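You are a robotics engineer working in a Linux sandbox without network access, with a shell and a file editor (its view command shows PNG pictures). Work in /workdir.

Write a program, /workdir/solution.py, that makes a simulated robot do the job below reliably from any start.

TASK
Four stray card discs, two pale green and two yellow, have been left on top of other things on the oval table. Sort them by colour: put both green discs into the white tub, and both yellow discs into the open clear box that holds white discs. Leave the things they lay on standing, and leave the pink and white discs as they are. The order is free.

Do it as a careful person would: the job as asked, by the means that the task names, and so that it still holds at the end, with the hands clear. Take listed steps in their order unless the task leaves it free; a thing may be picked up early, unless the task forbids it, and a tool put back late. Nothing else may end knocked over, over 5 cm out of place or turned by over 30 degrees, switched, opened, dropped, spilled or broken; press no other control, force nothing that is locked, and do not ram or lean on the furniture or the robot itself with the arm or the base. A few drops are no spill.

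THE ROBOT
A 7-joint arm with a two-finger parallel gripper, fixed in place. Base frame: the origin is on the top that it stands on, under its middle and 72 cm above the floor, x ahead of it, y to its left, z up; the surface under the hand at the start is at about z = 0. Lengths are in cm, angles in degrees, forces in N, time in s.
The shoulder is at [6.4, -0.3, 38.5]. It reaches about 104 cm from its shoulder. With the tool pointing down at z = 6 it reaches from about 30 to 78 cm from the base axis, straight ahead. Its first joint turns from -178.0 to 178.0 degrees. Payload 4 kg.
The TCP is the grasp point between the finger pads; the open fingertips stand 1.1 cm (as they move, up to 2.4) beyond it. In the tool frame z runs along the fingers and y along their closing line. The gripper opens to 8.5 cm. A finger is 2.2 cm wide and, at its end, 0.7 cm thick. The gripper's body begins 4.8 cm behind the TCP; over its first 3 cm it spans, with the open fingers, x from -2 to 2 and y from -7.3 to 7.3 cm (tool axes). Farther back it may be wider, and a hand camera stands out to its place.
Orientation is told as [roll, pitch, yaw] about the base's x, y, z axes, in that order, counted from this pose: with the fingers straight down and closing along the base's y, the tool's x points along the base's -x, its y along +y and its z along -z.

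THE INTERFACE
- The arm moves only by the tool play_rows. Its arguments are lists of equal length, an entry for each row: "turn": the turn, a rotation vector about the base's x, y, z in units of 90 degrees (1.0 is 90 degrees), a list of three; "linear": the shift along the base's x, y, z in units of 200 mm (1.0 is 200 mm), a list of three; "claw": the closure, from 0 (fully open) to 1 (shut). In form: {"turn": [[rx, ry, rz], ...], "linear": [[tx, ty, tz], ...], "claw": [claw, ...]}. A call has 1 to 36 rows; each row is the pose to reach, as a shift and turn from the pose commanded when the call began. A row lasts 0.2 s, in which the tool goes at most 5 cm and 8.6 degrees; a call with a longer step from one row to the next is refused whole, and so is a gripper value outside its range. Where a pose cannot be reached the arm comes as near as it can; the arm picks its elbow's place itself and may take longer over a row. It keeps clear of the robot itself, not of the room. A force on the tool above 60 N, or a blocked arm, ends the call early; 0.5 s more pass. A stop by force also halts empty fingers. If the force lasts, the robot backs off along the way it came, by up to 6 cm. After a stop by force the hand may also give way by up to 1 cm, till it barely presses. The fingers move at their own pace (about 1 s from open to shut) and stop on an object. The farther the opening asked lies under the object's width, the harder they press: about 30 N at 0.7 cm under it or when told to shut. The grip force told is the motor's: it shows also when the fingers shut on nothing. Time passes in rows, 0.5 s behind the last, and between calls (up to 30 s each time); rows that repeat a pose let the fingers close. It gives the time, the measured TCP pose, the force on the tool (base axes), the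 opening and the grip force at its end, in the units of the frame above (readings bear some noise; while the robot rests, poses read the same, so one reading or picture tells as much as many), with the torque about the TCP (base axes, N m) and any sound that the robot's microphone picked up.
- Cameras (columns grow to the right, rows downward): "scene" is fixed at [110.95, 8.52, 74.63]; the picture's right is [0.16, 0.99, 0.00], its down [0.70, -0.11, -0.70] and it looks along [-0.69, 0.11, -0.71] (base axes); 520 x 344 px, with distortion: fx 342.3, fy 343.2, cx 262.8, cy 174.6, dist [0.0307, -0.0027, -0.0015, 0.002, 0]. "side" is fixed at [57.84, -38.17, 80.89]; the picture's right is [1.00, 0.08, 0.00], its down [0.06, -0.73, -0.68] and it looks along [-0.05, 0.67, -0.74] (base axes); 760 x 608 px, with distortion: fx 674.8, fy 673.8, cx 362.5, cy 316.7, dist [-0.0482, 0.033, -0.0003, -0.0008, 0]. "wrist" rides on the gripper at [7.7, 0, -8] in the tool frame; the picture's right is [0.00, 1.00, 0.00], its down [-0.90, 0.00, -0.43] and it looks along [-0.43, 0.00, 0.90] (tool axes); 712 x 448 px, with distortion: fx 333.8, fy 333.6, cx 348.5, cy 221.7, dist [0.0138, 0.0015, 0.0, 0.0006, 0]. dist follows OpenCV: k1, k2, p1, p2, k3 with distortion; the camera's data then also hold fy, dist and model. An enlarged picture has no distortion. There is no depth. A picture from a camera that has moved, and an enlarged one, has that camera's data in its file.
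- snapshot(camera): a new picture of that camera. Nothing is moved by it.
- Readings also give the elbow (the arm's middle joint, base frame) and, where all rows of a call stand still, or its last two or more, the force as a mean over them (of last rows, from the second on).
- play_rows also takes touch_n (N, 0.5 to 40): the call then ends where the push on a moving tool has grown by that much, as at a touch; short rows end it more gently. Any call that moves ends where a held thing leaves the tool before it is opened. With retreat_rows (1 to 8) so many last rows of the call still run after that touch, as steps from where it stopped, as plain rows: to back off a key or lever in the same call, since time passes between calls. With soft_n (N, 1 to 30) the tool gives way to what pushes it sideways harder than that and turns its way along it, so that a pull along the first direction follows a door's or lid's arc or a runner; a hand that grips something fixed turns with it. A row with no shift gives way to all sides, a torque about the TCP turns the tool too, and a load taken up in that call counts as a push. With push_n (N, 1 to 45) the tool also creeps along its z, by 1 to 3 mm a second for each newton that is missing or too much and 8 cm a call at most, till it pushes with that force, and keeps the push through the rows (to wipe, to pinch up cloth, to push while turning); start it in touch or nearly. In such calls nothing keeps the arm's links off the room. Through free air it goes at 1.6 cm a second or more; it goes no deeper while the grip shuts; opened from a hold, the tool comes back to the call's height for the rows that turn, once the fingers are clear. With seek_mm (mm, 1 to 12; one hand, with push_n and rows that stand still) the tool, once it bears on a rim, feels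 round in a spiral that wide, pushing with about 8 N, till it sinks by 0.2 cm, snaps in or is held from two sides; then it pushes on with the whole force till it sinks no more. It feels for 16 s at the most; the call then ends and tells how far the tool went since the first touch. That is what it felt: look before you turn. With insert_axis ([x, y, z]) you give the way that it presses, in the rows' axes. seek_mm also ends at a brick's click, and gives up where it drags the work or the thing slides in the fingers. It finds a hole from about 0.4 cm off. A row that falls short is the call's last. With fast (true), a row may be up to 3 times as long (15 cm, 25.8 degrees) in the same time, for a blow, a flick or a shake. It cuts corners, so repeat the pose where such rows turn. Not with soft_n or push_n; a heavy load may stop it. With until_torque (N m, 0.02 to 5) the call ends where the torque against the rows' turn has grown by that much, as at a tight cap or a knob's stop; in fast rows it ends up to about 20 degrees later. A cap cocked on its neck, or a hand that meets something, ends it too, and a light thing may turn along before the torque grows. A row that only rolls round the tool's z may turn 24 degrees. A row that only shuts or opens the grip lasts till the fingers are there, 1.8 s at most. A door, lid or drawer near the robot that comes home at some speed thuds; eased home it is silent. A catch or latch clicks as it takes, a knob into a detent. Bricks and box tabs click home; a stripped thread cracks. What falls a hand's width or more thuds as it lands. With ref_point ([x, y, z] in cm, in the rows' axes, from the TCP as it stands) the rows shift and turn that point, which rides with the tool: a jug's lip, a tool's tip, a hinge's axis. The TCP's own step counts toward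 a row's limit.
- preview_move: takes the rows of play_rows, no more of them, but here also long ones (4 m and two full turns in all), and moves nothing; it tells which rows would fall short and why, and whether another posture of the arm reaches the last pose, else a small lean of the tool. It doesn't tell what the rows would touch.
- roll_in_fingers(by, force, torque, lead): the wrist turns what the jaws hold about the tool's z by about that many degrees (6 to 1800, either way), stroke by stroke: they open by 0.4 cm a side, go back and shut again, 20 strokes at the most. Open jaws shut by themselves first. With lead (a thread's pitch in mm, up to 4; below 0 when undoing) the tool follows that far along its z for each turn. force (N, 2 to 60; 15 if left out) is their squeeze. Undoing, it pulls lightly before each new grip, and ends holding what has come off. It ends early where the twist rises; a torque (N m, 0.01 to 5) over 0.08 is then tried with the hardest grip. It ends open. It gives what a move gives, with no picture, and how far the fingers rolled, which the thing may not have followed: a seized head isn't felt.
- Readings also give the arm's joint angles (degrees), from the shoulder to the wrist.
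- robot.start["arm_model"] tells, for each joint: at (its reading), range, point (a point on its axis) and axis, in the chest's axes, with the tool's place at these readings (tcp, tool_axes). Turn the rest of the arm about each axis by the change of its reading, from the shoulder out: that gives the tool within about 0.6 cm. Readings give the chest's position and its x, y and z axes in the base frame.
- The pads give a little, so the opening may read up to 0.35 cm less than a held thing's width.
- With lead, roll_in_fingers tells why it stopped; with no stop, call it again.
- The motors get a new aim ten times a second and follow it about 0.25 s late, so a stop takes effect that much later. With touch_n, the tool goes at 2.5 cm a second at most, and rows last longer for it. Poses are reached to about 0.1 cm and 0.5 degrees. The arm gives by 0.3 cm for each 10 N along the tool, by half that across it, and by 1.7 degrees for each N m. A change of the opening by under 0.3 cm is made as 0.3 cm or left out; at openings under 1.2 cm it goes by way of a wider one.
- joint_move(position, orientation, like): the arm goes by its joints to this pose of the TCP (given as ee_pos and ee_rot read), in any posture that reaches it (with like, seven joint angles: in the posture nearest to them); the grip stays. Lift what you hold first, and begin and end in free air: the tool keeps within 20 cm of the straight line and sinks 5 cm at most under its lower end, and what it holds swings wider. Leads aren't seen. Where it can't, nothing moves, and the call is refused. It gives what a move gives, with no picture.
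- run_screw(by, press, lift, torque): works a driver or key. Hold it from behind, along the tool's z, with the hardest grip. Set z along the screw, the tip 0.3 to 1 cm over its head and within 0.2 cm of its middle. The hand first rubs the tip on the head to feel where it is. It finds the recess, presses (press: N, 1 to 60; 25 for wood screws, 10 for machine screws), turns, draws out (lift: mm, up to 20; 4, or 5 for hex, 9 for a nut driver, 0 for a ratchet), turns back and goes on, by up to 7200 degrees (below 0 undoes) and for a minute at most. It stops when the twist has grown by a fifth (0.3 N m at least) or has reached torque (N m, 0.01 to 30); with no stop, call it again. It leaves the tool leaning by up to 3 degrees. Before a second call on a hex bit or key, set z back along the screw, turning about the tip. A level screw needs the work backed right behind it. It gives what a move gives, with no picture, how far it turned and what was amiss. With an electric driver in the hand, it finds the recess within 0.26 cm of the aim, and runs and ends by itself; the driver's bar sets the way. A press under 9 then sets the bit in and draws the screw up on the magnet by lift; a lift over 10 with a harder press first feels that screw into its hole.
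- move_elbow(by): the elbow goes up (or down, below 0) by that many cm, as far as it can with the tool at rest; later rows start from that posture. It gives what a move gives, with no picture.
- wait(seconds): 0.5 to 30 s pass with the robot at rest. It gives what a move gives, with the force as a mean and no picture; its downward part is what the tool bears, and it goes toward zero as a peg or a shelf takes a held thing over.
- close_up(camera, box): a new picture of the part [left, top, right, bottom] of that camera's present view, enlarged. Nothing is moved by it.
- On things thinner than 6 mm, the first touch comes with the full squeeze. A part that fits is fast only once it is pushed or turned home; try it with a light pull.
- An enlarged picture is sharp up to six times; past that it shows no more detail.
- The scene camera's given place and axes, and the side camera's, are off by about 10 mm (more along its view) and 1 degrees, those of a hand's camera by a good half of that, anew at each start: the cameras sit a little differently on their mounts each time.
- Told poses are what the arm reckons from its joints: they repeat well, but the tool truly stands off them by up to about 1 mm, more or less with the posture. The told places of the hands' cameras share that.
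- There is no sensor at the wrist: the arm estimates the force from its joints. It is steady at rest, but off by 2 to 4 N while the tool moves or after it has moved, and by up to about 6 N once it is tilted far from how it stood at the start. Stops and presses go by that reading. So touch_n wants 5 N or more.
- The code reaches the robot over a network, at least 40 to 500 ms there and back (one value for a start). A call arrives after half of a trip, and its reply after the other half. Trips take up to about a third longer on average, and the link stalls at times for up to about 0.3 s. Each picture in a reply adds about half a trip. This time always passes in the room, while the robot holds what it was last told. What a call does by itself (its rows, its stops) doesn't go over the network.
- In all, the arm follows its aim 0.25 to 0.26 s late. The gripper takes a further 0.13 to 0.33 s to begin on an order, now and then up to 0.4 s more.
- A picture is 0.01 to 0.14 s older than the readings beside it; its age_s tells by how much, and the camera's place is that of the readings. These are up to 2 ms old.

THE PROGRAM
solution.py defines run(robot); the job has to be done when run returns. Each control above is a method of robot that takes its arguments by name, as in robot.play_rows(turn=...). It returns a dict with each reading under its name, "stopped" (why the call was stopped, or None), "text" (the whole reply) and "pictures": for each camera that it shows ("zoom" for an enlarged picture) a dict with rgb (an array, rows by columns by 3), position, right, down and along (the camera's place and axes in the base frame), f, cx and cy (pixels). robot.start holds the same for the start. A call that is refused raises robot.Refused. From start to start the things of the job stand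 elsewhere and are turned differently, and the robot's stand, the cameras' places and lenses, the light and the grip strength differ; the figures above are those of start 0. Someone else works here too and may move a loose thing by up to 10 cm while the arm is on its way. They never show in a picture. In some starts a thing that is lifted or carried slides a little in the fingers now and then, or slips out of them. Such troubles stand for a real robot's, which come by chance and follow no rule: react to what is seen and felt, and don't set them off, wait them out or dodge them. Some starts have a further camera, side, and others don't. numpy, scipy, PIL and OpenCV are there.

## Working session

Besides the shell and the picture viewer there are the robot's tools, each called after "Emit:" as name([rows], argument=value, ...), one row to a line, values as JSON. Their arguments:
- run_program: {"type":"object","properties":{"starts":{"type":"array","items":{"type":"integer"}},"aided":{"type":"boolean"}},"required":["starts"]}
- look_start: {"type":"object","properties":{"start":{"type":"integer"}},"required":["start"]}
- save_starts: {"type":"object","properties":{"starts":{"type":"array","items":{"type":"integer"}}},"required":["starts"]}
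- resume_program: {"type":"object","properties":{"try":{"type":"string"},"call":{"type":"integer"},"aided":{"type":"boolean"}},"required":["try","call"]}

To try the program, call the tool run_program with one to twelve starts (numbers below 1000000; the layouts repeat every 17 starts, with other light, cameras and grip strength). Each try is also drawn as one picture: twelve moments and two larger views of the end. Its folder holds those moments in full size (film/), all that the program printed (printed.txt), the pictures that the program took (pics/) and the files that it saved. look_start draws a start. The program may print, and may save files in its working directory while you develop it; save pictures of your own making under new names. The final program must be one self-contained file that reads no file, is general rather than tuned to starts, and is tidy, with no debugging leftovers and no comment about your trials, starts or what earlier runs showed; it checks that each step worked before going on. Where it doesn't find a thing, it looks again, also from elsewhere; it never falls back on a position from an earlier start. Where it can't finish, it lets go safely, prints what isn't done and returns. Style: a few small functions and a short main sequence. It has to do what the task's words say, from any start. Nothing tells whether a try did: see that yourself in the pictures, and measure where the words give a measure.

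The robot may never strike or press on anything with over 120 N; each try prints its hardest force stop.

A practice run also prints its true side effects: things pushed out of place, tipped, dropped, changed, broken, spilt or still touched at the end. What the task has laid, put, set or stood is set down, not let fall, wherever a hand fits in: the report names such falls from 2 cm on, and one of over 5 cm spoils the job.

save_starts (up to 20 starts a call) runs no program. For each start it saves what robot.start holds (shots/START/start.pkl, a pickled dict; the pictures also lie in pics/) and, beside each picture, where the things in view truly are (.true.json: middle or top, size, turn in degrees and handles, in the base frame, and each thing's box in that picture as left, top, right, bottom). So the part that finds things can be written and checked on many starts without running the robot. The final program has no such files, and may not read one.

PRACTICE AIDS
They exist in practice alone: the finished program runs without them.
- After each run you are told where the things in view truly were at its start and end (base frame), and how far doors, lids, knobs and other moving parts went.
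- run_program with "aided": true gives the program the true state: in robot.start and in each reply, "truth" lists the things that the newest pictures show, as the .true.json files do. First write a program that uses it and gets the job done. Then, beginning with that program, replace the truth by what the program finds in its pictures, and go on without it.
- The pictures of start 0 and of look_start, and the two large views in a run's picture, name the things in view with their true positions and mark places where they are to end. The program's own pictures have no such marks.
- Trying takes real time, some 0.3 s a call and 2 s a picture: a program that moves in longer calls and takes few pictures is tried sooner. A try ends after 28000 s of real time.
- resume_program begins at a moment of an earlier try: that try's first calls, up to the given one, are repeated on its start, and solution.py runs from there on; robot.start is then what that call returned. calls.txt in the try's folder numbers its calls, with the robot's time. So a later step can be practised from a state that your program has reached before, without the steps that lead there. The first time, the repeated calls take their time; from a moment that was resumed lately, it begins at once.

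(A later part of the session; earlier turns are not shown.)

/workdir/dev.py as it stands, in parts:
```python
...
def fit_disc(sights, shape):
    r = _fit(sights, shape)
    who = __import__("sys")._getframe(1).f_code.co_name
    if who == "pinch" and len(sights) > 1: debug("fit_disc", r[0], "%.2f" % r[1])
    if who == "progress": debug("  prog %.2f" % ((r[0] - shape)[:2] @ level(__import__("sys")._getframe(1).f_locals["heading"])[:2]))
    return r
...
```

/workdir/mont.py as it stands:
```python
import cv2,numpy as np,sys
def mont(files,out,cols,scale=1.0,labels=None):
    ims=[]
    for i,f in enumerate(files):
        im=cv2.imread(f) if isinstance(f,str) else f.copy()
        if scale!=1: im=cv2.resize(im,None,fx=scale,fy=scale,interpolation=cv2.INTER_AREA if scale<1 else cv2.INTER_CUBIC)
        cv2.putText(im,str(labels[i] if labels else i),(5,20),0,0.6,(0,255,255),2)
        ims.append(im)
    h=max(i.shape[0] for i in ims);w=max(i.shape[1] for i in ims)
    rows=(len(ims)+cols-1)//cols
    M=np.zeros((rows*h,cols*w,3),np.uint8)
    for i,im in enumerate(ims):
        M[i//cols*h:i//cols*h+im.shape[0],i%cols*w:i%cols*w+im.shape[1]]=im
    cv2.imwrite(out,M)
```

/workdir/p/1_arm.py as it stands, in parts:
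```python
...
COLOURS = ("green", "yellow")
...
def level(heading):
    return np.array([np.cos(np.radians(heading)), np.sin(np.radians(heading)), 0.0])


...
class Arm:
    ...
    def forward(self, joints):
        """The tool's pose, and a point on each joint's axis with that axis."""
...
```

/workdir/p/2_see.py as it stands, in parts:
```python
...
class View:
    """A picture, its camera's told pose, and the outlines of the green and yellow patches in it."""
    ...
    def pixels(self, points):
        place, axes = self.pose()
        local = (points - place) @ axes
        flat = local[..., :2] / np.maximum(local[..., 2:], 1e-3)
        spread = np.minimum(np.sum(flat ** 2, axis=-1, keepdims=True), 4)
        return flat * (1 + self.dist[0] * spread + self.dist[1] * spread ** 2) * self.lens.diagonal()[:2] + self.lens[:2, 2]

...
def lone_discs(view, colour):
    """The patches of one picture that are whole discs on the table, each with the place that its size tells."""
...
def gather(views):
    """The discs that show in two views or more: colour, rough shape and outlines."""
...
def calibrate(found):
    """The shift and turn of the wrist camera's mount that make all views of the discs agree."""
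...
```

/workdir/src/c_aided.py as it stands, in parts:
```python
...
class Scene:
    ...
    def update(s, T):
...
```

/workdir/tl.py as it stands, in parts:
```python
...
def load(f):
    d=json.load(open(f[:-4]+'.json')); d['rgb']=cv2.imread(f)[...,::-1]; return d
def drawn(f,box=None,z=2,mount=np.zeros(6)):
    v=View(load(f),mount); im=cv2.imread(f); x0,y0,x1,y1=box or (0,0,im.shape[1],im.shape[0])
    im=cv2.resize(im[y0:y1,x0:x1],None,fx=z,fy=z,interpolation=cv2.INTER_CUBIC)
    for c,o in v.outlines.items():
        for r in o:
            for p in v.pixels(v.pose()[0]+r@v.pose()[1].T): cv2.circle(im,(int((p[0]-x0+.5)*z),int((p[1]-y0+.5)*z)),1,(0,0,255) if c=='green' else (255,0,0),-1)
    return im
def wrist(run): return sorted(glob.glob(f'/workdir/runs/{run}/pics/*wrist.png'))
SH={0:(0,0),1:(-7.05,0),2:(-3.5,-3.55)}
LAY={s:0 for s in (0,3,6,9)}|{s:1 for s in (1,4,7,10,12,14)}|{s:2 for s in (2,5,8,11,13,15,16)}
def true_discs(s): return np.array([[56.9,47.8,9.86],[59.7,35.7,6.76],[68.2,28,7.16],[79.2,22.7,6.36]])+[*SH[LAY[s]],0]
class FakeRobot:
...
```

```bash
cd /workdir; cat > tv11.py <<'E'
from tl import *
import re
arm=Arm(FakeRobot(0))
for run in sorted(glob.glob('runs/014_*')+glob.glob('runs/026_*')):
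    out=[]; T=None
    for l in open(run+'/log.txt'):
        if l.startswith('  t'):
            g=re.findall(r'\[([^\]]*)\]',l); P=np.array(g[0].split(),float); A=arm.forward(np.array(g[2].split(),float))[0][1]
        if l.startswith('TRUTH'):
            T=min((np.array(c) for c,_ in eval(l[6:])),key=lambda c:np.linalg.norm(c-P)); fresh=True
        if l.startswith('slide_under'): a=(T-P)@A; d=float(l.split()[1]); fresh=False
        if l.startswith('in_place'):
            b=(T-P)@A; out.append('%.1f/%.1f>%.1f,%.1f'%(d,5.9-a[2],5.9-np.hypot(b[2],b[0]),b[0]-a[0]) if fresh else '?')
        if l.startswith('arrive TROUBLE'): out.append('SLIP(%.1f)'%(5.9-a[2]))
    print(run[-7:],'  '.join(out))
E
python3 tv11.py
```

```text
start13 1.1/1.3>1.2,-0.0  1.1/1.5>1.4,-0.1  1.1/1.1>1.1,-0.2  1.8/1.8>1.8,0.1
start14 1.4/1.3>1.2,-0.1  1.1/1.1>1.1,-0.1  1.2/1.1>1.1,-0.1  1.8/1.9>1.7,0.2
start15 1.3/1.4>1.4,0.1  1.0/1.2>1.2,-0.0  1.2/1.2>1.2,0.2  1.8/1.9>2.1,0.1
start16 1.3/1.4>1.3,-0.1  0.9/1.0>1.1,-0.2  1.0/1.2>0.6,0.1  1.8/1.9>1.5,-0.2
start17 1.3/1.5>1.4,-0.0  SLIP(1.2)  1.4/1.7>1.6,0.1  1.2/1.5>1.3,-0.1  1.8/1.8>1.8,-0.0
start18 1.3/1.5>1.4,0.0  1.0/1.1>0.2,-0.9  SLIP(1.3)  1.8/1.9>1.7,0.2  1.8/2.0>2.1,-0.0
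start19 SLIP(1.4)
start20 1.2/1.3>1.2,0.0  1.0/1.1>1.1,0.1  1.2/1.4>1.2,-0.0  1.8/1.8>1.9,0.0
start21 1.4/1.4>1.3,-0.2  0.8/0.9>1.0,-0.1  0.9/1.1>1.0,-0.0  1.8/1.9>2.0,-0.0
start22 SLIP(1.5)  1.4/1.3>1.1,-0.5  1.3/1.2>1.2,-0.0  1.8/1.9>2.0,0.1
start23 1.3/1.3>1.3,-0.1  1.1/1.2>0.8,-0.4  1.2/1.2>1.2,-0.2  1.8/2.0>2.0,0.0
start24 
start25 1.4/1.7>1.0,-0.2  0.8/1.5>1.5,0.0  1.3/1.3>1.3,0.1  1.8/2.0>1.9,-0.3
start26 1.4/1.6>1.4,0.0  1.1/1.2>1.2,0.1  1.1/1.3>1.2,0.1  1.8/1.9>2.0,0.1
start27 1.4/1.3>0.9,-0.1  SLIP(1.3)
start28 1.2/1.5>1.4,-0.0  0.8/1.1>1.0,0.1  1.1/1.4>1.3,-0.1  1.8/2.0>2.0,0.0
start29 1.5/1.5>1.4,0.0  1.1/1.0>1.0,-0.2  1.2/1.2>1.0,-0.4  1.8/1.8>1.8,-0.1
start30 1.4/1.4>1.3,0.0  1.1/1.1>1.0,-0.1  1.3/1.3>1.2,0.1  1.8/1.8>1.9,0.0
```

```bash
cd /workdir; python3 - <<'E'
from tl import *
fs=wrist('026_start24')
ims=[drawn(fs[i],z=1) for i in (1,8,9,13)]
mont(ims,'m1.png',2,0.75)
for i in (8,9,13):
    im=load(fs[i])['rgb']; print(i, json.load(open(fs[i][:-4]+'.json'))['position'])
E
```

```text
8 [33.5, 45.96, 57.55]
9 [63.17, 26.45, 28.42]
13 [40.51, 29.52, 57.59]
```

View /workdir/m1.png

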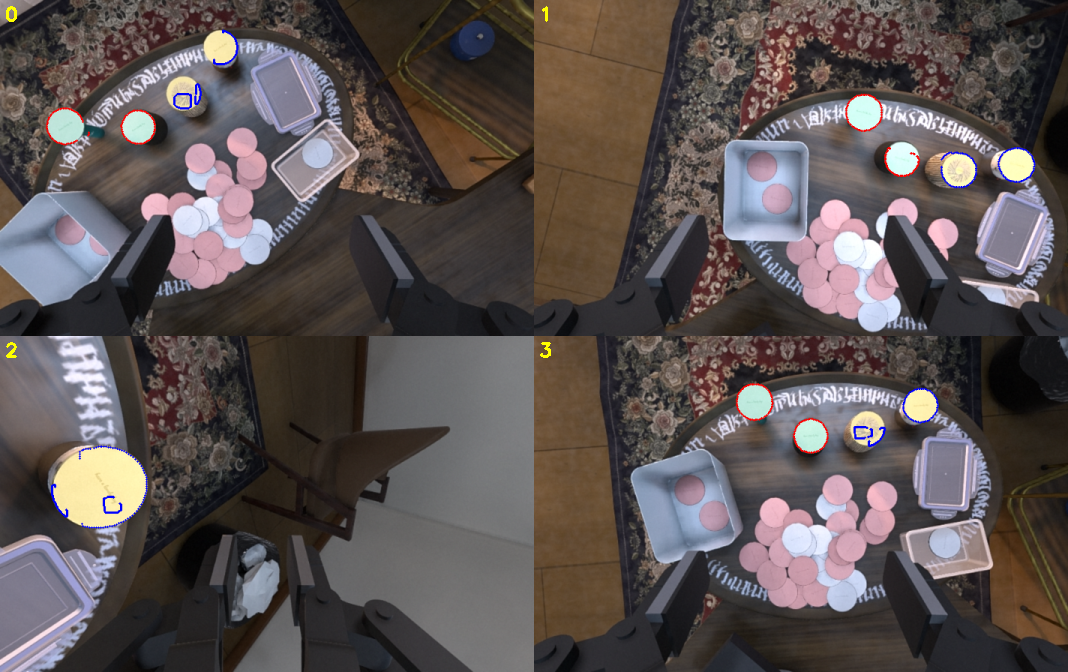

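```bash
cd /workdir; cat >> tl.py <<'E'
LAY.update({s:(2,0,1)[(s-19)%3] for s in range(17,34)})
def runs_all():
    R={}
    for r in sorted(glob.glob('/workdir/runs/008_*')+glob.glob('/workdir/runs/014_*')+glob.glob('/workdir/runs/026_*')): R[int(r.split('start')[1])]=r.split('/')[-1]
    return R
E
cat > tv12.py <<'E'
from tl import *
for s,run in sorted(runs_all().items()):
    T=true_discs(s); sh=np.array([*SH[LAY[s]],0]); fs=wrist(run)[1:4]
    P=list(T)+[np.array([38.2,7.0,.4])+sh,np.array([61.4,15,.3])+sh]; row=[]
    V=[View(load(f)) for f in fs]
    for p in P:
        ring=p+np.array([level(a)*r for a in range(0,360,15) for r in ((2.6,2.9) if p[2]>1 else (1,1.5))]); C=[]
        for v in V:
            px=v.pixels(ring).round().astype(int); ok=(px>=0).all(1)&(px<[712,448]).all(1)
            if ok.sum()>20: C.append(np.median(v.rgb[px[ok,1],px[ok,0]],0))
        c=max(C,key=sum) if C else np.zeros(3); row.append('%3d %3d %3d'%tuple(c))
    print('%2d'%s,' | '.join(row))
E
python3 tv12.py
```

```text
 0 173 229 210 | 170 225 205 | 213 214 157 | 221 222 159 | 157 174 191 | 191 156 166
 2 188 246 238 | 187 246 237 | 231 239 184 | 240 248 193 | 177 205 230 | 215 184 202
 3 172 235 229 | 166 229 222 | 207 218 168 | 207 219 166 | 164 190 221 | 183 158 180
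 4 215 255 254 | 212 255 250 | 255 255 189 | 255 255 197 | 203 229 246 | 241 202 210
 5 161 217 200 | 158 213 196 | 195 198 146 | 199 204 148 | 155 175 195 | 180 150 162
 6 147 197 182 | 147 199 183 | 169 170 137 | 196 198 143 | 149 166 184 | 171 141 151
 7 163 236 236 | 164 237 236 | 198 222 181 | 209 233 186 | 162 201 236 | 190 175 201
 8 161 215 197 | 160 212 193 | 204 204 148 | 218 220 158 | 163 180 199 | 193 158 169
 9 175 242 221 | 180 246 228 | 204 211 172 | 234 245 176 | 179 207 226 | 207 178 189
10 150 222 214 | 154 229 221 | 192 211 169 | 200 225 170 | 155 191 222 | 179 163 183
11 181 239 213 | 178 235 210 | 221 220 155 | 233 234 162 | 191 210 227 | 211 173 180
12 157 212 195 | 157 211 194 | 167 168 140 | 204 207 149 | 153 170 188 | 178 147 158
13 165 218 202 | 166 220 203 | 209 209 154 | 214 214 155 | 163 179 199 | 188 153 165
14 180 253 244 | 181 253 244 | 207 221 183 | 228 245 185 | 173 205 238 | 205 180 201
15 183 244 234 | 185 245 235 | 227 237 182 | 228 238 179 | 187 216 240 | 216 186 202
16 163 224 206 | 163 224 206 | 188 193 156 | 209 217 156 | 151 174 195 | 183 155 168
17 164 222 210 | 159 216 205 | 204 207 157 | 207 212 158 | 155 174 199 | 183 153 170
18 181 236 216 | 180 236 214 | 215 209 158 | 228 224 160 | 169 180 196 | 197 158 167
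19 177 228 209 | 176 230 208 | 191 186 153 | 221 218 155 | 175 191 207 | 202 163 171
20 149 198 177 | 143 191 170 | 159 158 122 | 177 177 124 | 152 168 183 | 159 130 136
21 152 197 184 | 145 188 175 | 173 169 126 | 177 173 126 | 140 154 174 | 156 123 137
22 151 208 194 | 147 204 188 | 182 190 140 | 184 192 138 | 146 169 189 | 165 140 152
23 185 247 234 | 182 242 229 | 218 223 175 | 230 237 177 | 169 193 217 | 204 173 188
24 194 238 225 | 204 247 233 | 255 241 179 | 255 248 182 | 192 205 234 | 231 177 194
25 170 237 223 | 166 232 216 | 196 205 166 | 219 231 170 | 166 192 216 | 196 168 183
26 188 253 231 | 186 253 229 | 226 231 171 | 232 239 168 | 180 204 223 | 203 172 181
27 165 231 224 | 161 226 219 | 197 209 160 | 199 212 160 | 156 183 212 | 175 151 169
28 150 212 203 | 148 211 201 | 155 164 144 | 182 194 146 | 144 169 194 | 166 144 161
29  74  73  67 | 102 115 126 | 103 118 131 |  57  59  52 | 119 133 146 |  84  92  96
30  75  83  83 |  92 101 110 | 103 113 121 | 110 122 131 | 160 132 141 |  71  77  83
```

```bash
cd /workdir; sed -i 's/^LAY.update.*/LAY={s:LAY[s%17] for s in range(5000)}/' tl.py; cat > tv13.py <<'E'
from tl import *
from multiprocessing import Pool
def one(a):
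    s,run=a; T=true_discs(s); fs=wrist(run)
    k=[i for i,f in enumerate(fs) if json.load(open(f[:-4]+'.json'))['position'][2]>45]
    n=7 if s>12 else 6
    V=[View(load(f)) for f in fs[1:n+1]]; F=gather(V); m=calibrate(F); seen=np.zeros(4,int); err=np.zeros(4); false=[]
    for v in V: v.mount=m
    for c,sh,si in F:
        p=fit_disc(si,sh)[0][:3]; j=np.argmin(np.linalg.norm(T-p,axis=1)); d=np.linalg.norm(T[j]-p)
        if d<2 and (c=='green')==(j<2): seen[j]=len(si); err[j]=d
        else: false.append((c,p.round(1).tolist(),len(si)))
    late=[]
    if s>12 and s not in (19,22,24,27):
        for f in fs[-3:]:
            v=View(load(f),m)
            late+=[(c,sh[:3].round(1).tolist()) for c in COLOURS for sh,_ in lone_discs(v,c) if sh[2]>3.5]
    return s,seen,err,false,late
with Pool(2) as P: R=P.map(one,sorted(runs_all().items()))
print('seen sum',sum(r[1] for r in R),'mean err',np.mean([r[2] for r in R],0))
for s,seen,err,false,late in R:
    if seen.min()<4 or err.max()>0.3 or false or late: print(s,seen,err,false,late)
E
nproc; time python3 tv13.py
```

```text
2
seen sum [156 183 179 177] mean err [0.13 0.11 0.12 0.13]
14 [4 5 5 7] [0.2  0.17 0.19 0.21] [] [('green', [27.8, 41.3, 10.0]), ('green', [28.6, 44.0, 10.8])]
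16 [6 7 7 6] [0.11 0.13 0.06 0.07] [] [('yellow', [57.6, -4.3, 4.9])]
20 [6 7 7 6] [0.06 0.09 0.08 0.11] [] [('yellow', [58.4, 1.7, 6.4])]
21 [5 5 5 7] [0.14 0.17 0.09 0.1 ] [] [('green', [27.9, 42.8, 5.3]), ('green', [28.2, 44.2, 5.3])]
23 [5 7 7 6] [0.2  0.17 0.23 0.24] [] [('green', [35.3, 45.8, 4.1])]
24 [6 6 3 6] [0.09 0.12 0.28 0.13] [] []
25 [5 5 5 7] [0.11 0.1  0.11 0.1 ] [] [('green', [31.3, 41.9, 3.8])]
28 [6 7 7 6] [0.06 0.12 0.06 0.05] [] [('green', [31.1, 39.2, 7.0]), ('green', [31.9, 40.4, 11.1])]
29 [5 5 5 7] [0.1  0.11 0.12 0.18] [] [('green', [28.1, 42.2, 9.0]), ('green', [28.9, 44.6, 9.4])]
30 [6 7 7 6] [0.15 0.09 0.13 0.15] [] [('yellow', [54.4, -1.5, 8.1]), ('green', [31.0, 39.4, 7.3]), ('green', [31.7, 41.4, 7.7])]
real	0m34.581s
user	1m6.265s
sys	0m0.520s
```

```bash
cd /workdir && ls && cat build.sh && wc -l p/*.py && cat p/0*.py p/1_arm.py p/2_see.py
```

```text
base.py
build.sh
dev.py
e1.py
e2.py
e3.py
e4.py
e5.py
ed.py
hand.py
kin.py
lastlog.sh
m1.png
m2.png
m3.png
m4.png
m5.png
mont.py
p
pics
runs
shots
show.sh
solution.py
src
start0
t1.py
t2.py
t3.py
tl.py
tv1.py
tv10.py
tv11.py
tv12.py
tv13.py
tv2.py
tv3.py
tv4.py
tv5.py
tv6.py
tv7.py
tv8.py
tv9.py
x0.py
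cd /workdir; if [ "$1" = final ]; then cat p/[1-9]*.py > solution.py; else cat p/[1-9]*.py dev.py $1 > solution.py; fi; python3 -m pyflakes solution.py 2>/dev/null | head; python3 -c "import ast;ast.parse(open('/workdir/solution.py').read())"; wc -l solution.py
  170 p/1_arm.py
  134 p/2_see.py
  177 p/3_scene.py
   74 p/4_clear.py
   92 p/5_take.py
   52 p/6_lay.py
   37 p/9_run.py
  736 total
"""Sort the stray card discs: green ones into the white tub, yellow ones into the clear box.

A disc is pinched by its faces where it overhangs the thing it lies on, stood on its edge in its
bin and then let down flat along a finger. Lengths are in cm, angles in degrees.
"""
import contextlib
import itertools
from collections import namedtuple

import cv2
import numpy as np
from scipy import ndimage
from scipy.optimize import least_squares, minimize
from scipy.spatial.transform import Rotation

RADIUS, THICK = 3.5, 0.14       # of a disc
FACE = 3.45                     # the radius of a disc's face, inside its bevel
TIP = 2.4                       # the nearly shut fingertips stand this far beyond the TCP
OPEN = 2.6                      # finger opening for taking and leaving a disc
DIP = 11                        # the fingers point this far below the level when they take a disc
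DEEP, DRAW = 1.8, 0.7           # the depth of a good grip; how far a disc may be drawn off its support's middle
COLOURS = ("green", "yellow")
UP = np.array([0.0, 0.0, 1.0])
DOWN = np.diag([-1.0, 1.0, -1.0])


class Trouble(Exception):
    """A step did not work."""


# ---------------------------------------------------------------- the arm

def turn(axis, angle):
    return Rotation.from_rotvec(np.radians(angle) * np.asarray(axis, float)).as_matrix()


def level(heading):
    return np.array([np.cos(np.radians(heading)), np.sin(np.radians(heading)), 0.0])


def tool_axes(heading, dip, roll):
    """Fingers toward heading, dip below the level; at roll 90 or 270 one lies above the other."""
    return turn(UP, heading) @ turn([0, 1, 0], dip - 90) @ DOWN @ turn(UP, roll)


def pose_of(reading):
    axes = Rotation.from_euler("xyz", reading["ee_rot"], degrees=True).as_matrix() @ DOWN
    return np.array(reading["ee_pos"], float), axes


def between(a, b, step, angle=7.0):
    """Poses from a (left out) to b, at most step and angle apart."""
    spin = Rotation.from_matrix(b[1] @ a[1].T).as_rotvec()
    n = int(np.ceil(max(np.linalg.norm(b[0] - a[0]) / step, np.degrees(np.linalg.norm(spin)) / angle, 1)))
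    return [(a[0] + (b[0] - a[0]) * t, Rotation.from_rotvec(spin * t).as_matrix() @ a[1])
            for t in np.arange(1, n + 1) / n]


class Arm:
    def __init__(self, robot):
        self.robot, self.reading = robot, robot.start
        self.pose, self.gap = pose_of(robot.start), robot.start["finger_gap"]
        model = robot.start["arm_model"]
        chest, origin = np.array(robot.start["chest axes"]), np.array(robot.start["chest position"])
        self.zero, self.limits = np.array(model["at"]), np.array(model["range"]).T
        self.pivots, self.axes = model["point"] @ chest + origin, model["axis"] @ chest
        self.home = model["tcp"] @ chest + origin, (model["tool_axes"] @ chest).T

    @property
    def joints(self):
        return np.array(self.reading["joint angles"], float)

    def bearing(self, point):
        return np.degrees(np.arctan2(*(point - self.pivots[0])[1::-1]))

    def forward(self, joints):
        """The tool's pose, and a point on each joint's axis with that axis."""
        spin, shift, pivots, axes = np.eye(3), np.zeros(3), [], []
        turns = Rotation.from_rotvec(self.axes * np.radians(joints - self.zero)[:, None]).as_matrix()
        for own, pivot, axis in zip(turns, self.pivots, self.axes):
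            pivots.append(spin @ pivot + shift)
            axes.append(spin @ axis)
            shift, spin = shift + spin @ (pivot - own @ pivot), spin @ own
        return (spin @ self.home[0] + shift, spin @ self.home[1]), np.array(pivots), np.array(axes)

    def inverse(self, pose, joints):
        """Joint angles near the given ones that reach the pose well inside their limits, or None."""
        low, high = self.limits[0] + 4, self.limits[1] - 4
        for _ in range(50):
            (place, axes), pivots, spins = self.forward(joints)
            error = np.r_[pose[0] - place, 30 * Rotation.from_matrix(pose[1] @ axes.T).as_rotvec()]
            if np.linalg.norm(error) < 0.05:
                return joints
            error *= min(1, 15 / np.linalg.norm(error))
            jacobian = np.vstack([np.cross(spins, place - pivots).T, 30 * spins.T])
            for _ in range(2):
                step = np.degrees(jacobian.T @ np.linalg.solve(jacobian @ jacobian.T + np.eye(6), error))
                jacobian = jacobian * ((joints + step > low) & (joints + step < high))
            joints = np.clip(joints + step, low, high)
        return None

    def posture(self, pose):
        """Elbow-up joint angles for the pose, or None."""
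        wrist = pose[0] - 31 * pose[1][:, 2]
        dip = np.degrees(np.arcsin(np.clip(-pose[1][2, 2], -1, 1)))
        for twist in (0, 60, -60):
            seed = np.array([self.bearing(wrist), 65 - 0.7 * (wrist[2] - 20), 0, 105, twist, 1.6 * dip - 90, 0])
            axes = self.forward(seed)[0][1]
            seed[6] = -np.degrees(Rotation.from_matrix(axes.T @ pose[1]).as_rotvec()[2])
            joints = self.inverse(pose, np.clip(seed, *self.limits))
            if joints is not None and abs(joints[2]) < 50:
                return joints
        return None

    def glide(self, *poses, step=3.0, gap=None, rest=1, **options):
        """Move in straight lines through the poses."""
        self.gap = self.gap if gap is None else gap
        rows = [self.pose]
        for pose in poses:
            rows += between(rows[-1], pose, step)
        rows = rows[1:] + rows[-1:] * rest
        for first in range(0, len(rows), 36):
            part, (place, axes) = rows[first:first + 36], self.pose
            self.reading = self.robot.play_rows(
                turn=[(Rotation.from_matrix(a @ axes.T).as_rotvec() / (np.pi / 2)).tolist() for _, a in part],
                linear=[((p - place) / 20).tolist() for p, _ in part],
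                claw=[float(np.clip(1 - self.gap / 8.5, 0, 1))] * len(part), **options)
            self.arrive(part[-1])

    def shift(self, *offsets, **options):
        """Move through places that lie so far from the present one."""
        self.glide(*((self.pose[0] + offset, self.pose[1]) for offset in offsets), **options)

    def feel(self, pose, force=8):
        """Move slowly toward the pose. Tells whether a touch ended the move."""
        try:
            self.glide(pose, step=0.3, touch_n=force)
        except Trouble:
            return True
        return False

    def grip(self, gap):
        self.glide(gap=gap, rest=4)

    def swing(self, joints, pose=None, splits=2):
        """Move by the joints; in halves where the whole way is refused."""
        pose = pose or self.forward(joints)[0]
        angles = Rotation.from_matrix(pose[1] @ DOWN).as_euler("xyz", degrees=True)
        try:
            self.reading = self.robot.joint_move(position=pose[0].tolist(), orientation=angles.tolist(),
                                                 like=joints.tolist())
        except self.robot.Refused as refusal:
            if not splits:
                raise Trouble(f"the arm refused a move ({refusal})")
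            self.swing((self.joints + joints) / 2, None, splits - 1)
            self.swing(joints, pose, splits - 1)
        self.arrive(pose)

    def arrive(self, pose):
        reached = pose_of(self.reading)
        if self.reading["stopped"] or np.linalg.norm(reached[0] - pose[0]) > 1:
            self.pose = reached
            raise Trouble(f"the arm stopped short ({self.reading['stopped']})")
        self.pose = pose

    def holds(self):
        """Whether the shut fingers have a card between them."""
        return self.gap == 0 and 0.05 < self.reading["finger_gap"] < 0.5


# ---------------------------------------------------------------- seeing

class View:
    """A picture, its camera's told pose, and the outlines of the green and yellow patches in it."""

    def __init__(self, picture, mount=np.zeros(6)):
        self.rgb = picture["rgb"].astype(np.float32)
        self.told = np.array(picture["position"]), np.array([picture[k] for k in ("right", "down", "along")]).T
        self.focal, self.dist = picture["f"], np.array(picture.get("dist", np.zeros(5)), float)
        self.lens = np.array([[self.focal, 0, picture["cx"]], [0, picture.get("fy", self.focal), picture["cy"]], [0, 0, 1]])
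        self.mount = mount
        self.shades = np.log(cv2.GaussianBlur(self.rgb.mean(axis=2), (0, 0), 0.7) + 20)
        self.brightest = np.percentile(self.shades, 99.5)
        self.outlines = {colour: list(self.patches(colour)) for colour in COLOURS}

    def pose(self, mount=None):
        """The camera's place and axes, put right by the shift and turn of its mount."""
        mount = self.mount if mount is None else mount
        return self.told[0] + self.told[1] @ mount[:3], self.told[1] @ Rotation.from_rotvec(mount[3:]).as_matrix()

    def pixels(self, points):
        place, axes = self.pose()
        local = (points - place) @ axes
        flat = local[..., :2] / np.maximum(local[..., 2:], 1e-3)
        spread = np.minimum(np.sum(flat ** 2, axis=-1, keepdims=True), 4)
        return flat * (1 + self.dist[0] * spread + self.dist[1] * spread ** 2) * self.lens.diagonal()[:2] + self.lens[:2, 2]

    def shade(self, points):
        """The logarithm of the picture's brightness at the points; nan outside the picture."""
        pixels = self.pixels(points)
        return ndimage.map_coordinates(self.shades, [pixels[..., 1], pixels[..., 0]], order=1, cval=np.nan)

    def patches(self, colour):
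        """For each patch of the colour, the rays (camera axes) through its outline."""
        red, green, blue = cv2.GaussianBlur(self.rgb, (0, 0), 0.7).transpose(2, 0, 1)
        if colour == "green":
            tint = 2 * green - red - blue
            fits = (tint > 0.13 * green) & (green - red > 0.12 * green) & (green - red > 1.5 * (green - blue))
        else:
            tint = green - blue
            fits = (tint > 0.11 * green) & (red < 1.06 * green) & (red > blue)
        fits &= green > 100
        labels, _ = ndimage.label(cv2.morphologyEx(fits.astype(np.uint8), cv2.MORPH_CLOSE, np.ones((3, 3))))
        for index, box in enumerate(ndimage.find_objects(labels), 1):
            box = tuple(slice(max(s.start - 5, 0), s.stop + 5) for s in box)
            patch = (labels[box] == index) & fits[box]
            if patch.sum() < 40:
                continue
            light = cv2.dilate(green[box] * patch, np.ones((9, 9))) + 1
            cover = np.minimum(1.4 * tint[box] / np.median(tint[box][patch]), green[box] / light) * (light > 1)
            points = convex_edge(cover) + [box[1].start, box[0].start]
            points = points[np.all((points > 2) & (points < np.array(red.shape[::-1]) - 3), axis=1)]
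            if len(points) > 20:
                rays = cv2.undistortPoints(points[:, None], self.lens, self.dist)[:, 0]
                yield np.c_[rays, np.ones(len(rays))]


def convex_edge(cover):
    """Points, to a fraction of a pixel, where the edge of the covered area runs along its convex hull."""
    fine = (cv2.resize(cover, None, fx=4, fy=4, interpolation=cv2.INTER_LINEAR) > 0.68).astype(np.uint8)
    edge = np.vstack(cv2.findContours(fine, cv2.RETR_EXTERNAL, cv2.CHAIN_APPROX_NONE)[0] or [np.zeros((1, 1, 2), int)])
    band = cv2.polylines(np.zeros_like(fine), [cv2.convexHull(edge)], True, 1, 5)
    edge = edge[band[edge[:, 0, 1], edge[:, 0, 0]] > 0, 0]
    return (edge[::len(edge) // 80 + 1] - 1.5) / 4


def normal_of(slope):
    return np.r_[slope, 1] / np.linalg.norm(np.r_[slope, 1])


def misses(view, rays, shape, mount=None):
    """How many pixels the rays pass outside a disc; shape holds the middle of its top face and its slope."""
    place, axes = view.pose(mount)
    middle, normal = (shape[:3] - place) @ axes, normal_of(shape[3:]) @ axes
    height, mixed = middle @ normal, np.outer(normal, middle)
    cone = height ** 2 * np.eye(3) - height * (mixed + mixed.T)
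    slope = rays @ (cone + (middle @ middle - FACE ** 2) * np.outer(normal, normal))
    return view.focal * np.sum(slope * rays, axis=1) / (2 * np.linalg.norm(slope[:, :2], axis=1) + 1e-9)


def fit_disc(sights, shape):
    """The disc that fits outlines from one or more views, and the share of their points that lie on it."""
    def errors(x):
        return np.concatenate([misses(view, rays, x) for view, rays in sights])

    for scale in (3, 0.5):
        shape = least_squares(lambda x: np.r_[errors(x), 10 * x[3:]], shape, loss="cauchy", f_scale=scale,
                              max_nfev=40).x
    return shape, np.mean(np.abs(errors(shape)) < 1.2)


def lone_discs(view, colour):
    """The patches of one picture that are whole discs on the table, each with the place that its size tells."""
    place, axes = view.pose()
    for rays in view.outlines[colour]:
        units = rays / np.linalg.norm(rays, axis=1)[:, None]
        span = np.linalg.norm(units[:, None] - units, axis=2).max()
        middle = place + axes @ units.mean(axis=0) * 2 * RADIUS / span
        if -10 < middle[2] < 25:
            shape, share = fit_disc([(view, rays)], np.r_[middle, 0, 0])
            ring = 0.85 * RADIUS * np.array([level(angle)[:2] for angle in range(0, 360, 8)])
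            shades = np.nan_to_num(view.shade(shape[:3] + np.c_[ring, -ring @ shape[3:]]))
            plain = np.median(np.abs(np.diff(shades))) < 0.025 and np.median(shades) > view.brightest - 0.7
            if plain and share > 0.75 and -5 < shape[2] < 20:
                yield shape, rays


def gather(views):
    """The discs that show in two views or more: colour, rough shape and outlines."""
    found = []
    for view, colour in itertools.product(views, COLOURS):
        for shape, rays in lone_discs(view, colour):
            same = [f for f in found if f[0] == colour and np.linalg.norm(f[1][:3] - shape[:3]) < 4]
            if same:
                same[0][2].append((view, rays))
            else:
                found.append((colour, shape, [(view, rays)]))
    return [f for f in found if len(f[2]) > 1]


def calibrate(found):
    """The shift and turn of the wrist camera's mount that make all views of the discs agree."""
    def errors(x):
        mount, blur, shapes = x[:6], x[6], x[7:].reshape(-1, 5)
        gaps = [misses(view, rays, shape, mount) - blur
                for shape, (_, _, sights) in zip(shapes, found) for view, rays in sights]
        return np.r_[np.concatenate(gaps), mount * [0.5, 0.5, 0.5, 25, 25, 25], blur, 20 * shapes[:, 3:].ravel()]

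    x = np.r_[np.zeros(7), np.ravel([shape for _, shape, _ in found])]
    for loss, scale in (("soft_l1", 3), ("cauchy", 0.4)):
        x = least_squares(errors, x, loss=loss, f_scale=scale, x_scale="jac", max_nfev=60).x
    return x[:6]

cat: 'p/0*.py': No such file or directory
```

```bash
cd /workdir && cat p/3_scene.py p/4_clear.py
```

```text
# ---------------------------------------------------------------- the bins

class Bin:
    """An open container with a rounded oblong rim; its x axis runs along its length."""

    def __init__(self, name, length, width, height, corner, taper, filled):
        self.name, self.half = name, np.array([length, width]) / 2
        self.height, self.corner, self.taper, self.filled = height, corner, taper, filled
        self.rim, self.axes = None, None
        angles = np.linspace(0, 2 * np.pi, 120, endpoint=False)
        points = np.c_[np.cos(angles), np.sin(angles)]
        points = points / np.abs(points).max(axis=1)[:, None] * self.half
        core = np.clip(points, corner - self.half, self.half - corner)
        outward = (points - core) / np.linalg.norm(points - core, axis=1)[:, None]
        self.outline, self.outward = np.c_[core + outward * corner, 0 * angles], np.c_[outward, 0 * angles]

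    def outside(self, points):
        """How far outside the wall (below 0: inside) the points lie, and how high over the rim."""
        local = (points - self.rim) @ self.axes
        over = np.abs(local[:, :2]) - self.half + self.corner
        beyond = np.linalg.norm(np.maximum(over, 0), axis=1) + np.minimum(over.max(axis=1), 0) - self.corner
        return beyond + 0.2 - self.taper * np.minimum(local[:, 2], 0), local[:, 2]

    def wall_distance(self, points):
        beyond, height = self.outside(points)
        return np.hypot(beyond, np.maximum(height, 0)) - 0.2

    def contains(self, point):
        return self.rim is not None and max(np.ravel(self.outside(point[None]))) < 0

    def on_floor(self, x, y):
        """A point on top of what lies in the bin."""
        return self.rim + self.axes @ [x, y, self.filled - self.height]

    def contrast(self, views, rim, axes, width):
        """From -1 to 1: how much of the rim, placed so, shows as an edge that is brighter on its inside."""
        inner, outer = (rim + (self.outline + side * width * self.outward) @ axes.T for side in (-1, 1))
        return np.mean([np.nan_to_num(np.tanh((v.shade(inner) - v.shade(outer)) / 0.15)) for v in views])

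    def guesses(self, views, around, spread=50, cell=0.4):
        """The places and turns at which the outline best matches the edges in the plane of the rim."""
        span = np.arange(-spread, spread, cell)
        grid = np.stack(np.meshgrid(around[0] + span, around[1] + span, self.height, indexing="ij"), axis=-1)[:, :, 0]
        slopes = [np.nan_to_num(np.gradient(view.shade(grid))) for view in views]
        edges = sum(s / (np.linalg.norm(s, axis=0) + 0.05) for s in slopes).astype(np.float32)
        matches = []
        for yaw in range(0, 180, 3):
            axes, kernel = turn(UP, yaw), np.zeros((2, 71, 71), np.float32)
            cells = np.round(self.outline @ axes.T / cell).astype(int) + 35
            kernel[:, cells[:, 0], cells[:, 1]] = -(self.outward @ axes.T)[:, :2].T
            scores = sum(cv2.filter2D(e, -1, k, borderType=cv2.BORDER_CONSTANT) for e, k in zip(edges, kernel))
            matches.append((scores.max(), grid[np.unravel_index(scores.argmax(), scores.shape)], yaw))
        return [match[1:] for match in sorted(matches, key=lambda m: -m[0])[:3]]

    def locate(self, views, around):
        """Fit the rim to the views. Tells whether it showed clearly."""
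        def placed(x):
            return x[:3], turn(UP, 6 * x[3]) @ turn([x[4], x[5], 0], 7)

        fits = []
        for rim, yaw in self.guesses(views, around):
            x = np.r_[rim, yaw / 6, 0, 0]
            for width in (0.5, 0.2):
                x = minimize(lambda x: -self.contrast(views, *placed(x), width), x,
                             options={"eps": 0.02, "maxiter": 25}).x
            fits.append((self.contrast(views, *placed(x), 0.2), *placed(x)))
        contrast, rim, axes = max(fits, key=lambda f: f[0])
        if contrast > 0.6:
            self.rim, self.axes = rim, axes
        return contrast > 0.6

    def in_place(self, view):
        """Whether the view shows the rim best where it was found."""
        contrast, shift = max((self.contrast([view], self.rim + [x, y, 0], self.axes, 0.3), np.hypot(x, y))
                              for x, y in itertools.product(np.arange(-4, 4.1, 0.4), repeat=2))
        return contrast > 0.35 and shift < 0.9


# ---------------------------------------------------------------- what stands where

Disc = namedtuple("Disc", "colour shape")
Hold = namedtuple("Hold", "colour depth pose joints")


class Scene:
    def __init__(self, arm):
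        self.arm, self.mount, self.middle, self.held = arm, None, None, None
        self.bins = {"green": Bin("white tub", 18.7, 15.6, 11.6, 2.0, 0.11, 0.55),
                     "yellow": Bin("clear box", 15.9, 10.4, 6.0, 1.5, 0.12, 0.7)}
        self.strays, self.supports, self.wanted = [], [], dict.fromkeys(COLOURS, 2)

    def look(self):
        picture = self.arm.robot.snapshot(camera="wrist")["pictures"]["wrist"]
        return View(picture) if self.mount is None else View(picture, self.mount)

    def look_at(self, target, dip=65, roll=180, distance=55):
        """A list with the view of the target from that stance; it is empty if the arm can't get there."""
        axes = tool_axes(self.arm.bearing(target), dip, roll)
        pose = target - axes @ ([7.7, 0, -8] + distance * np.array([-0.3, 0, 0.954])), axes
        joints = self.arm.posture(pose)
        if joints is None:
            return []
        travel(self.arm, self, pose, joints)
        return [self.look()]

    def find_table(self):
        """A point just short of the stray discs. Sweeps round the robot if the first pictures show too little."""
        views = (View(picture) for picture in self.arm.robot.start["pictures"].values())
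        sweep = (view for bearing in (0, 45, -45, 90, -90, 135, -135) for view in self.look_at(50 * level(bearing)))
        places = []
        for view in itertools.chain(views, sweep):
            places += [shape[:3] for colour in COLOURS for shape, _ in lone_discs(view, colour)]
            if len(places) >= 6:
                break
        if not places:
            raise Trouble("no green or yellow disc is in sight")
        middle = np.median(places, axis=0)
        return np.r_[(middle - 11 * level(self.arm.bearing(middle)))[:2], 3]

    def adjust_camera(self, views):
        """Look at the discs from further sides and work out how the wrist camera sits on its mount."""
        found = gather(views)
        if len(found) > 1:
            aim = np.mean([shape[:3] for _, shape, _ in found], axis=0)
            stances = (85, 270, 42), (45, 270, 34), (45, 90, 34), (85, 90, 42)
            views += [view for stance in stances for view in self.look_at(aim, *stance)]
            self.mount = calibrate(gather(views))
            for view in views:
                view.mount = self.mount

    def survey(self):
        """Find the bins and the discs that are not in them; look from elsewhere while something is missing."""
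        if not self.arm.holds():
            self.arm.grip(8.5)
        if self.middle is None:
            self.middle = self.find_table()
        frame, views, lost = turn(UP, self.arm.bearing(self.middle)), [], self.bins.values()
        for ahead, aside in (0, 0), (0, 20), (0, -20), (15, 0), (-15, 0):
            new = [view for shift, dip in ((-13, 65), (0, 52), (13, 65))
                   for view in self.look_at(self.middle + frame @ [ahead, aside + shift, 0], dip)]
            views += new
            if self.mount is None:
                self.adjust_camera(views)
            lost = [bin_ for bin_ in lost if not (new and bin_.locate(new, self.middle))]
            discs = [Disc(colour, fit_disc(sights, shape)[0]) for colour, shape, sights in gather(views)]
            self.strays = [d for d in discs if not self.bins[d.colour].contains(d.shape[:3])]
            self.supports += [d.shape[:3] for d in self.strays
                              if d.shape[2] > 4.5 and self.support_of(d.shape[:3]) is None]
            if not lost and len(self.strays) + self.arm.holds() >= sum(self.wanted.values()):
                break

    def support_of(self, point):
        """The top of the thing that a disc at this point lies on, or None."""
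        return next((top for top in self.supports if np.linalg.norm(top - point) < 3.5), None)

    def sight(self, disc):
        """A new view, and the outline of the disc in it."""
        view = self.look()
        scale = view.focal / np.linalg.norm(disc.shape[:3] - view.pose()[0])
        outlines = [rays for rays in view.outlines[disc.colour] if view.focal * np.ptp(rays, axis=0).max() > 4 * scale]
        gaps = [np.median(np.abs(misses(view, rays, disc.shape))) / scale for rays in outlines]
        if min(gaps, default=np.inf) > 1:
            raise Trouble(f"a {disc.colour} disc is no longer where it was")
        return view, outlines[np.argmin(gaps)]

    def shows_in_bin(self, colour):
        """Whether a new view shows a disc's worth of the colour on the floor of its bin."""
        view, bin_ = self.look(), self.bins[colour]
        place, axes = view.pose()
        for rays in view.outlines[colour]:
            rays = rays @ axes.T
            points = place + rays * ((bin_.on_floor(0, 0)[2] - place[2]) / rays[:, 2:])
            if bin_.contains(points.mean(axis=0)) and cv2.contourArea(points[:, :2].astype(np.float32)) > 12:
                return True
        return False


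# ---------------------------------------------------------------- keeping clear

def hand_balls(gap):
    """Spheres (x, y, z, radius) in the tool frame that enclose the hand and wrist."""
    half = gap / 2
    finger = [(0.7, half + 0.2, 2.0, 0.5), (0.5, half + 0.7, 1.0, 0.8), (0.5, half + 0.8, -0.2, 0.9),
              (0.8, half + 1.0, -1.6, 1.2), (1.0, half + 0.8, -4.0, 1.3)]
    knuckle = (5.8 + 0.25 * half, -6.7 - 0.6 * half)
    finger += [(0.7, y, z, 0.85) for y, z in np.linspace((half + 2.3, -2.6), knuckle, 5)]
    balls = [(sx * x, sy * y, z, r) for x, y, z, r in finger for sx in (-1, 1) for sy in (-1, 1)]
    balls += [(0, 0, z, 4.4) for z in (-9.5, -12, -15, -18, -21, -24, -27)] + [(0, 0, -31, 5.5)]
    balls += [(8.3, 0, -9.7, 2.0), (5.5, 0, -10.8, 1.3), (-5.5, 0, -9.8, 2.1)]
    balls += [(5.8, y, -15.5, 2.4) for y in (-3, 0, 3)]
    return np.array(balls)


HAND = hand_balls(OPEN)


def balls_at(pose, balls=HAND):
    return np.c_[balls[:, :3] @ pose[1].T + pose[0], balls[:, 3]]


def arm_balls(arm, joints):
    pose, pivots, _ = arm.forward(joints)
    forearm = np.c_[np.linspace(pivots[3], pivots[5], 7), np.full(7, 5.5)]
    return np.vstack([balls_at(pose), forearm])


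def clearance(scene, balls, spared=None):
    """The least distance of the spheres from the robot's stand, the bins and the supports but the spared one."""
    points, radii = balls[:, :3], balls[:, 3]
    gaps = [np.linalg.norm(np.maximum(np.abs(points) - [17, 30, 12], 0), axis=1)]
    gaps += [b.wall_distance(points) for b in scene.bins.values() if b.rim is not None]
    for top in scene.supports:
        if top is not spared:
            beside = np.linalg.norm(points[:, :2] - top[:2], axis=1) - 4.0
            gaps.append(np.hypot(np.maximum(beside, 0), np.maximum(points[:, 2] - top[2], 0)))
    return float(np.min(np.array(gaps) - radii))


def room_along(scene, poses, spared=None):
    """The least clearance of the hand on straight moves through the poses."""
    steps = [p for a, b in zip(poses, poses[1:]) for p in between(a, b, 2)]
    return clearance(scene, np.vstack([balls_at(p) for p in steps]), spared)


def follow(arm, poses):
    """Joint angles for the first and the last of the poses if straight moves through them are in reach, or None."""
    first = joints = arm.posture(poses[0])
    for pose in (p for a, b in zip(poses, poses[1:]) for p in between(a, b, 5, 10)):
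        before, joints = joints, None if joints is None else arm.inverse(pose, joints)
        if joints is None or np.abs(joints - before).max() > 30 or joints[3] > arm.limits[1, 3] - 5:
            return None
    return first, joints


def travel(arm, scene, pose, joints):
    """Swing through free air to a pose, by way of a high one if the direct way is tight."""
    steps = np.vstack([arm_balls(arm, q) for q in np.linspace(arm.joints, joints, 16)[1:-1]])
    if min(clearance(scene, steps), np.min(steps[:, 2] - steps[:, 3]) - 3) < 3:
        middle = (arm.joints + joints) / 2
        middle[1] -= 25
        arm.swing(middle)
    arm.swing(joints, pose)


def back_off(arm):
    """Draw the fingers back out of where they are and raise the hand into free air."""
    with contextlib.suppress(Trouble):
        if arm.pose[0][2] < 17:
            back = -4 * arm.pose[1][:, 2]
            arm.shift(back, back + UP * (20 - arm.pose[0][2]), step=1.5)
```

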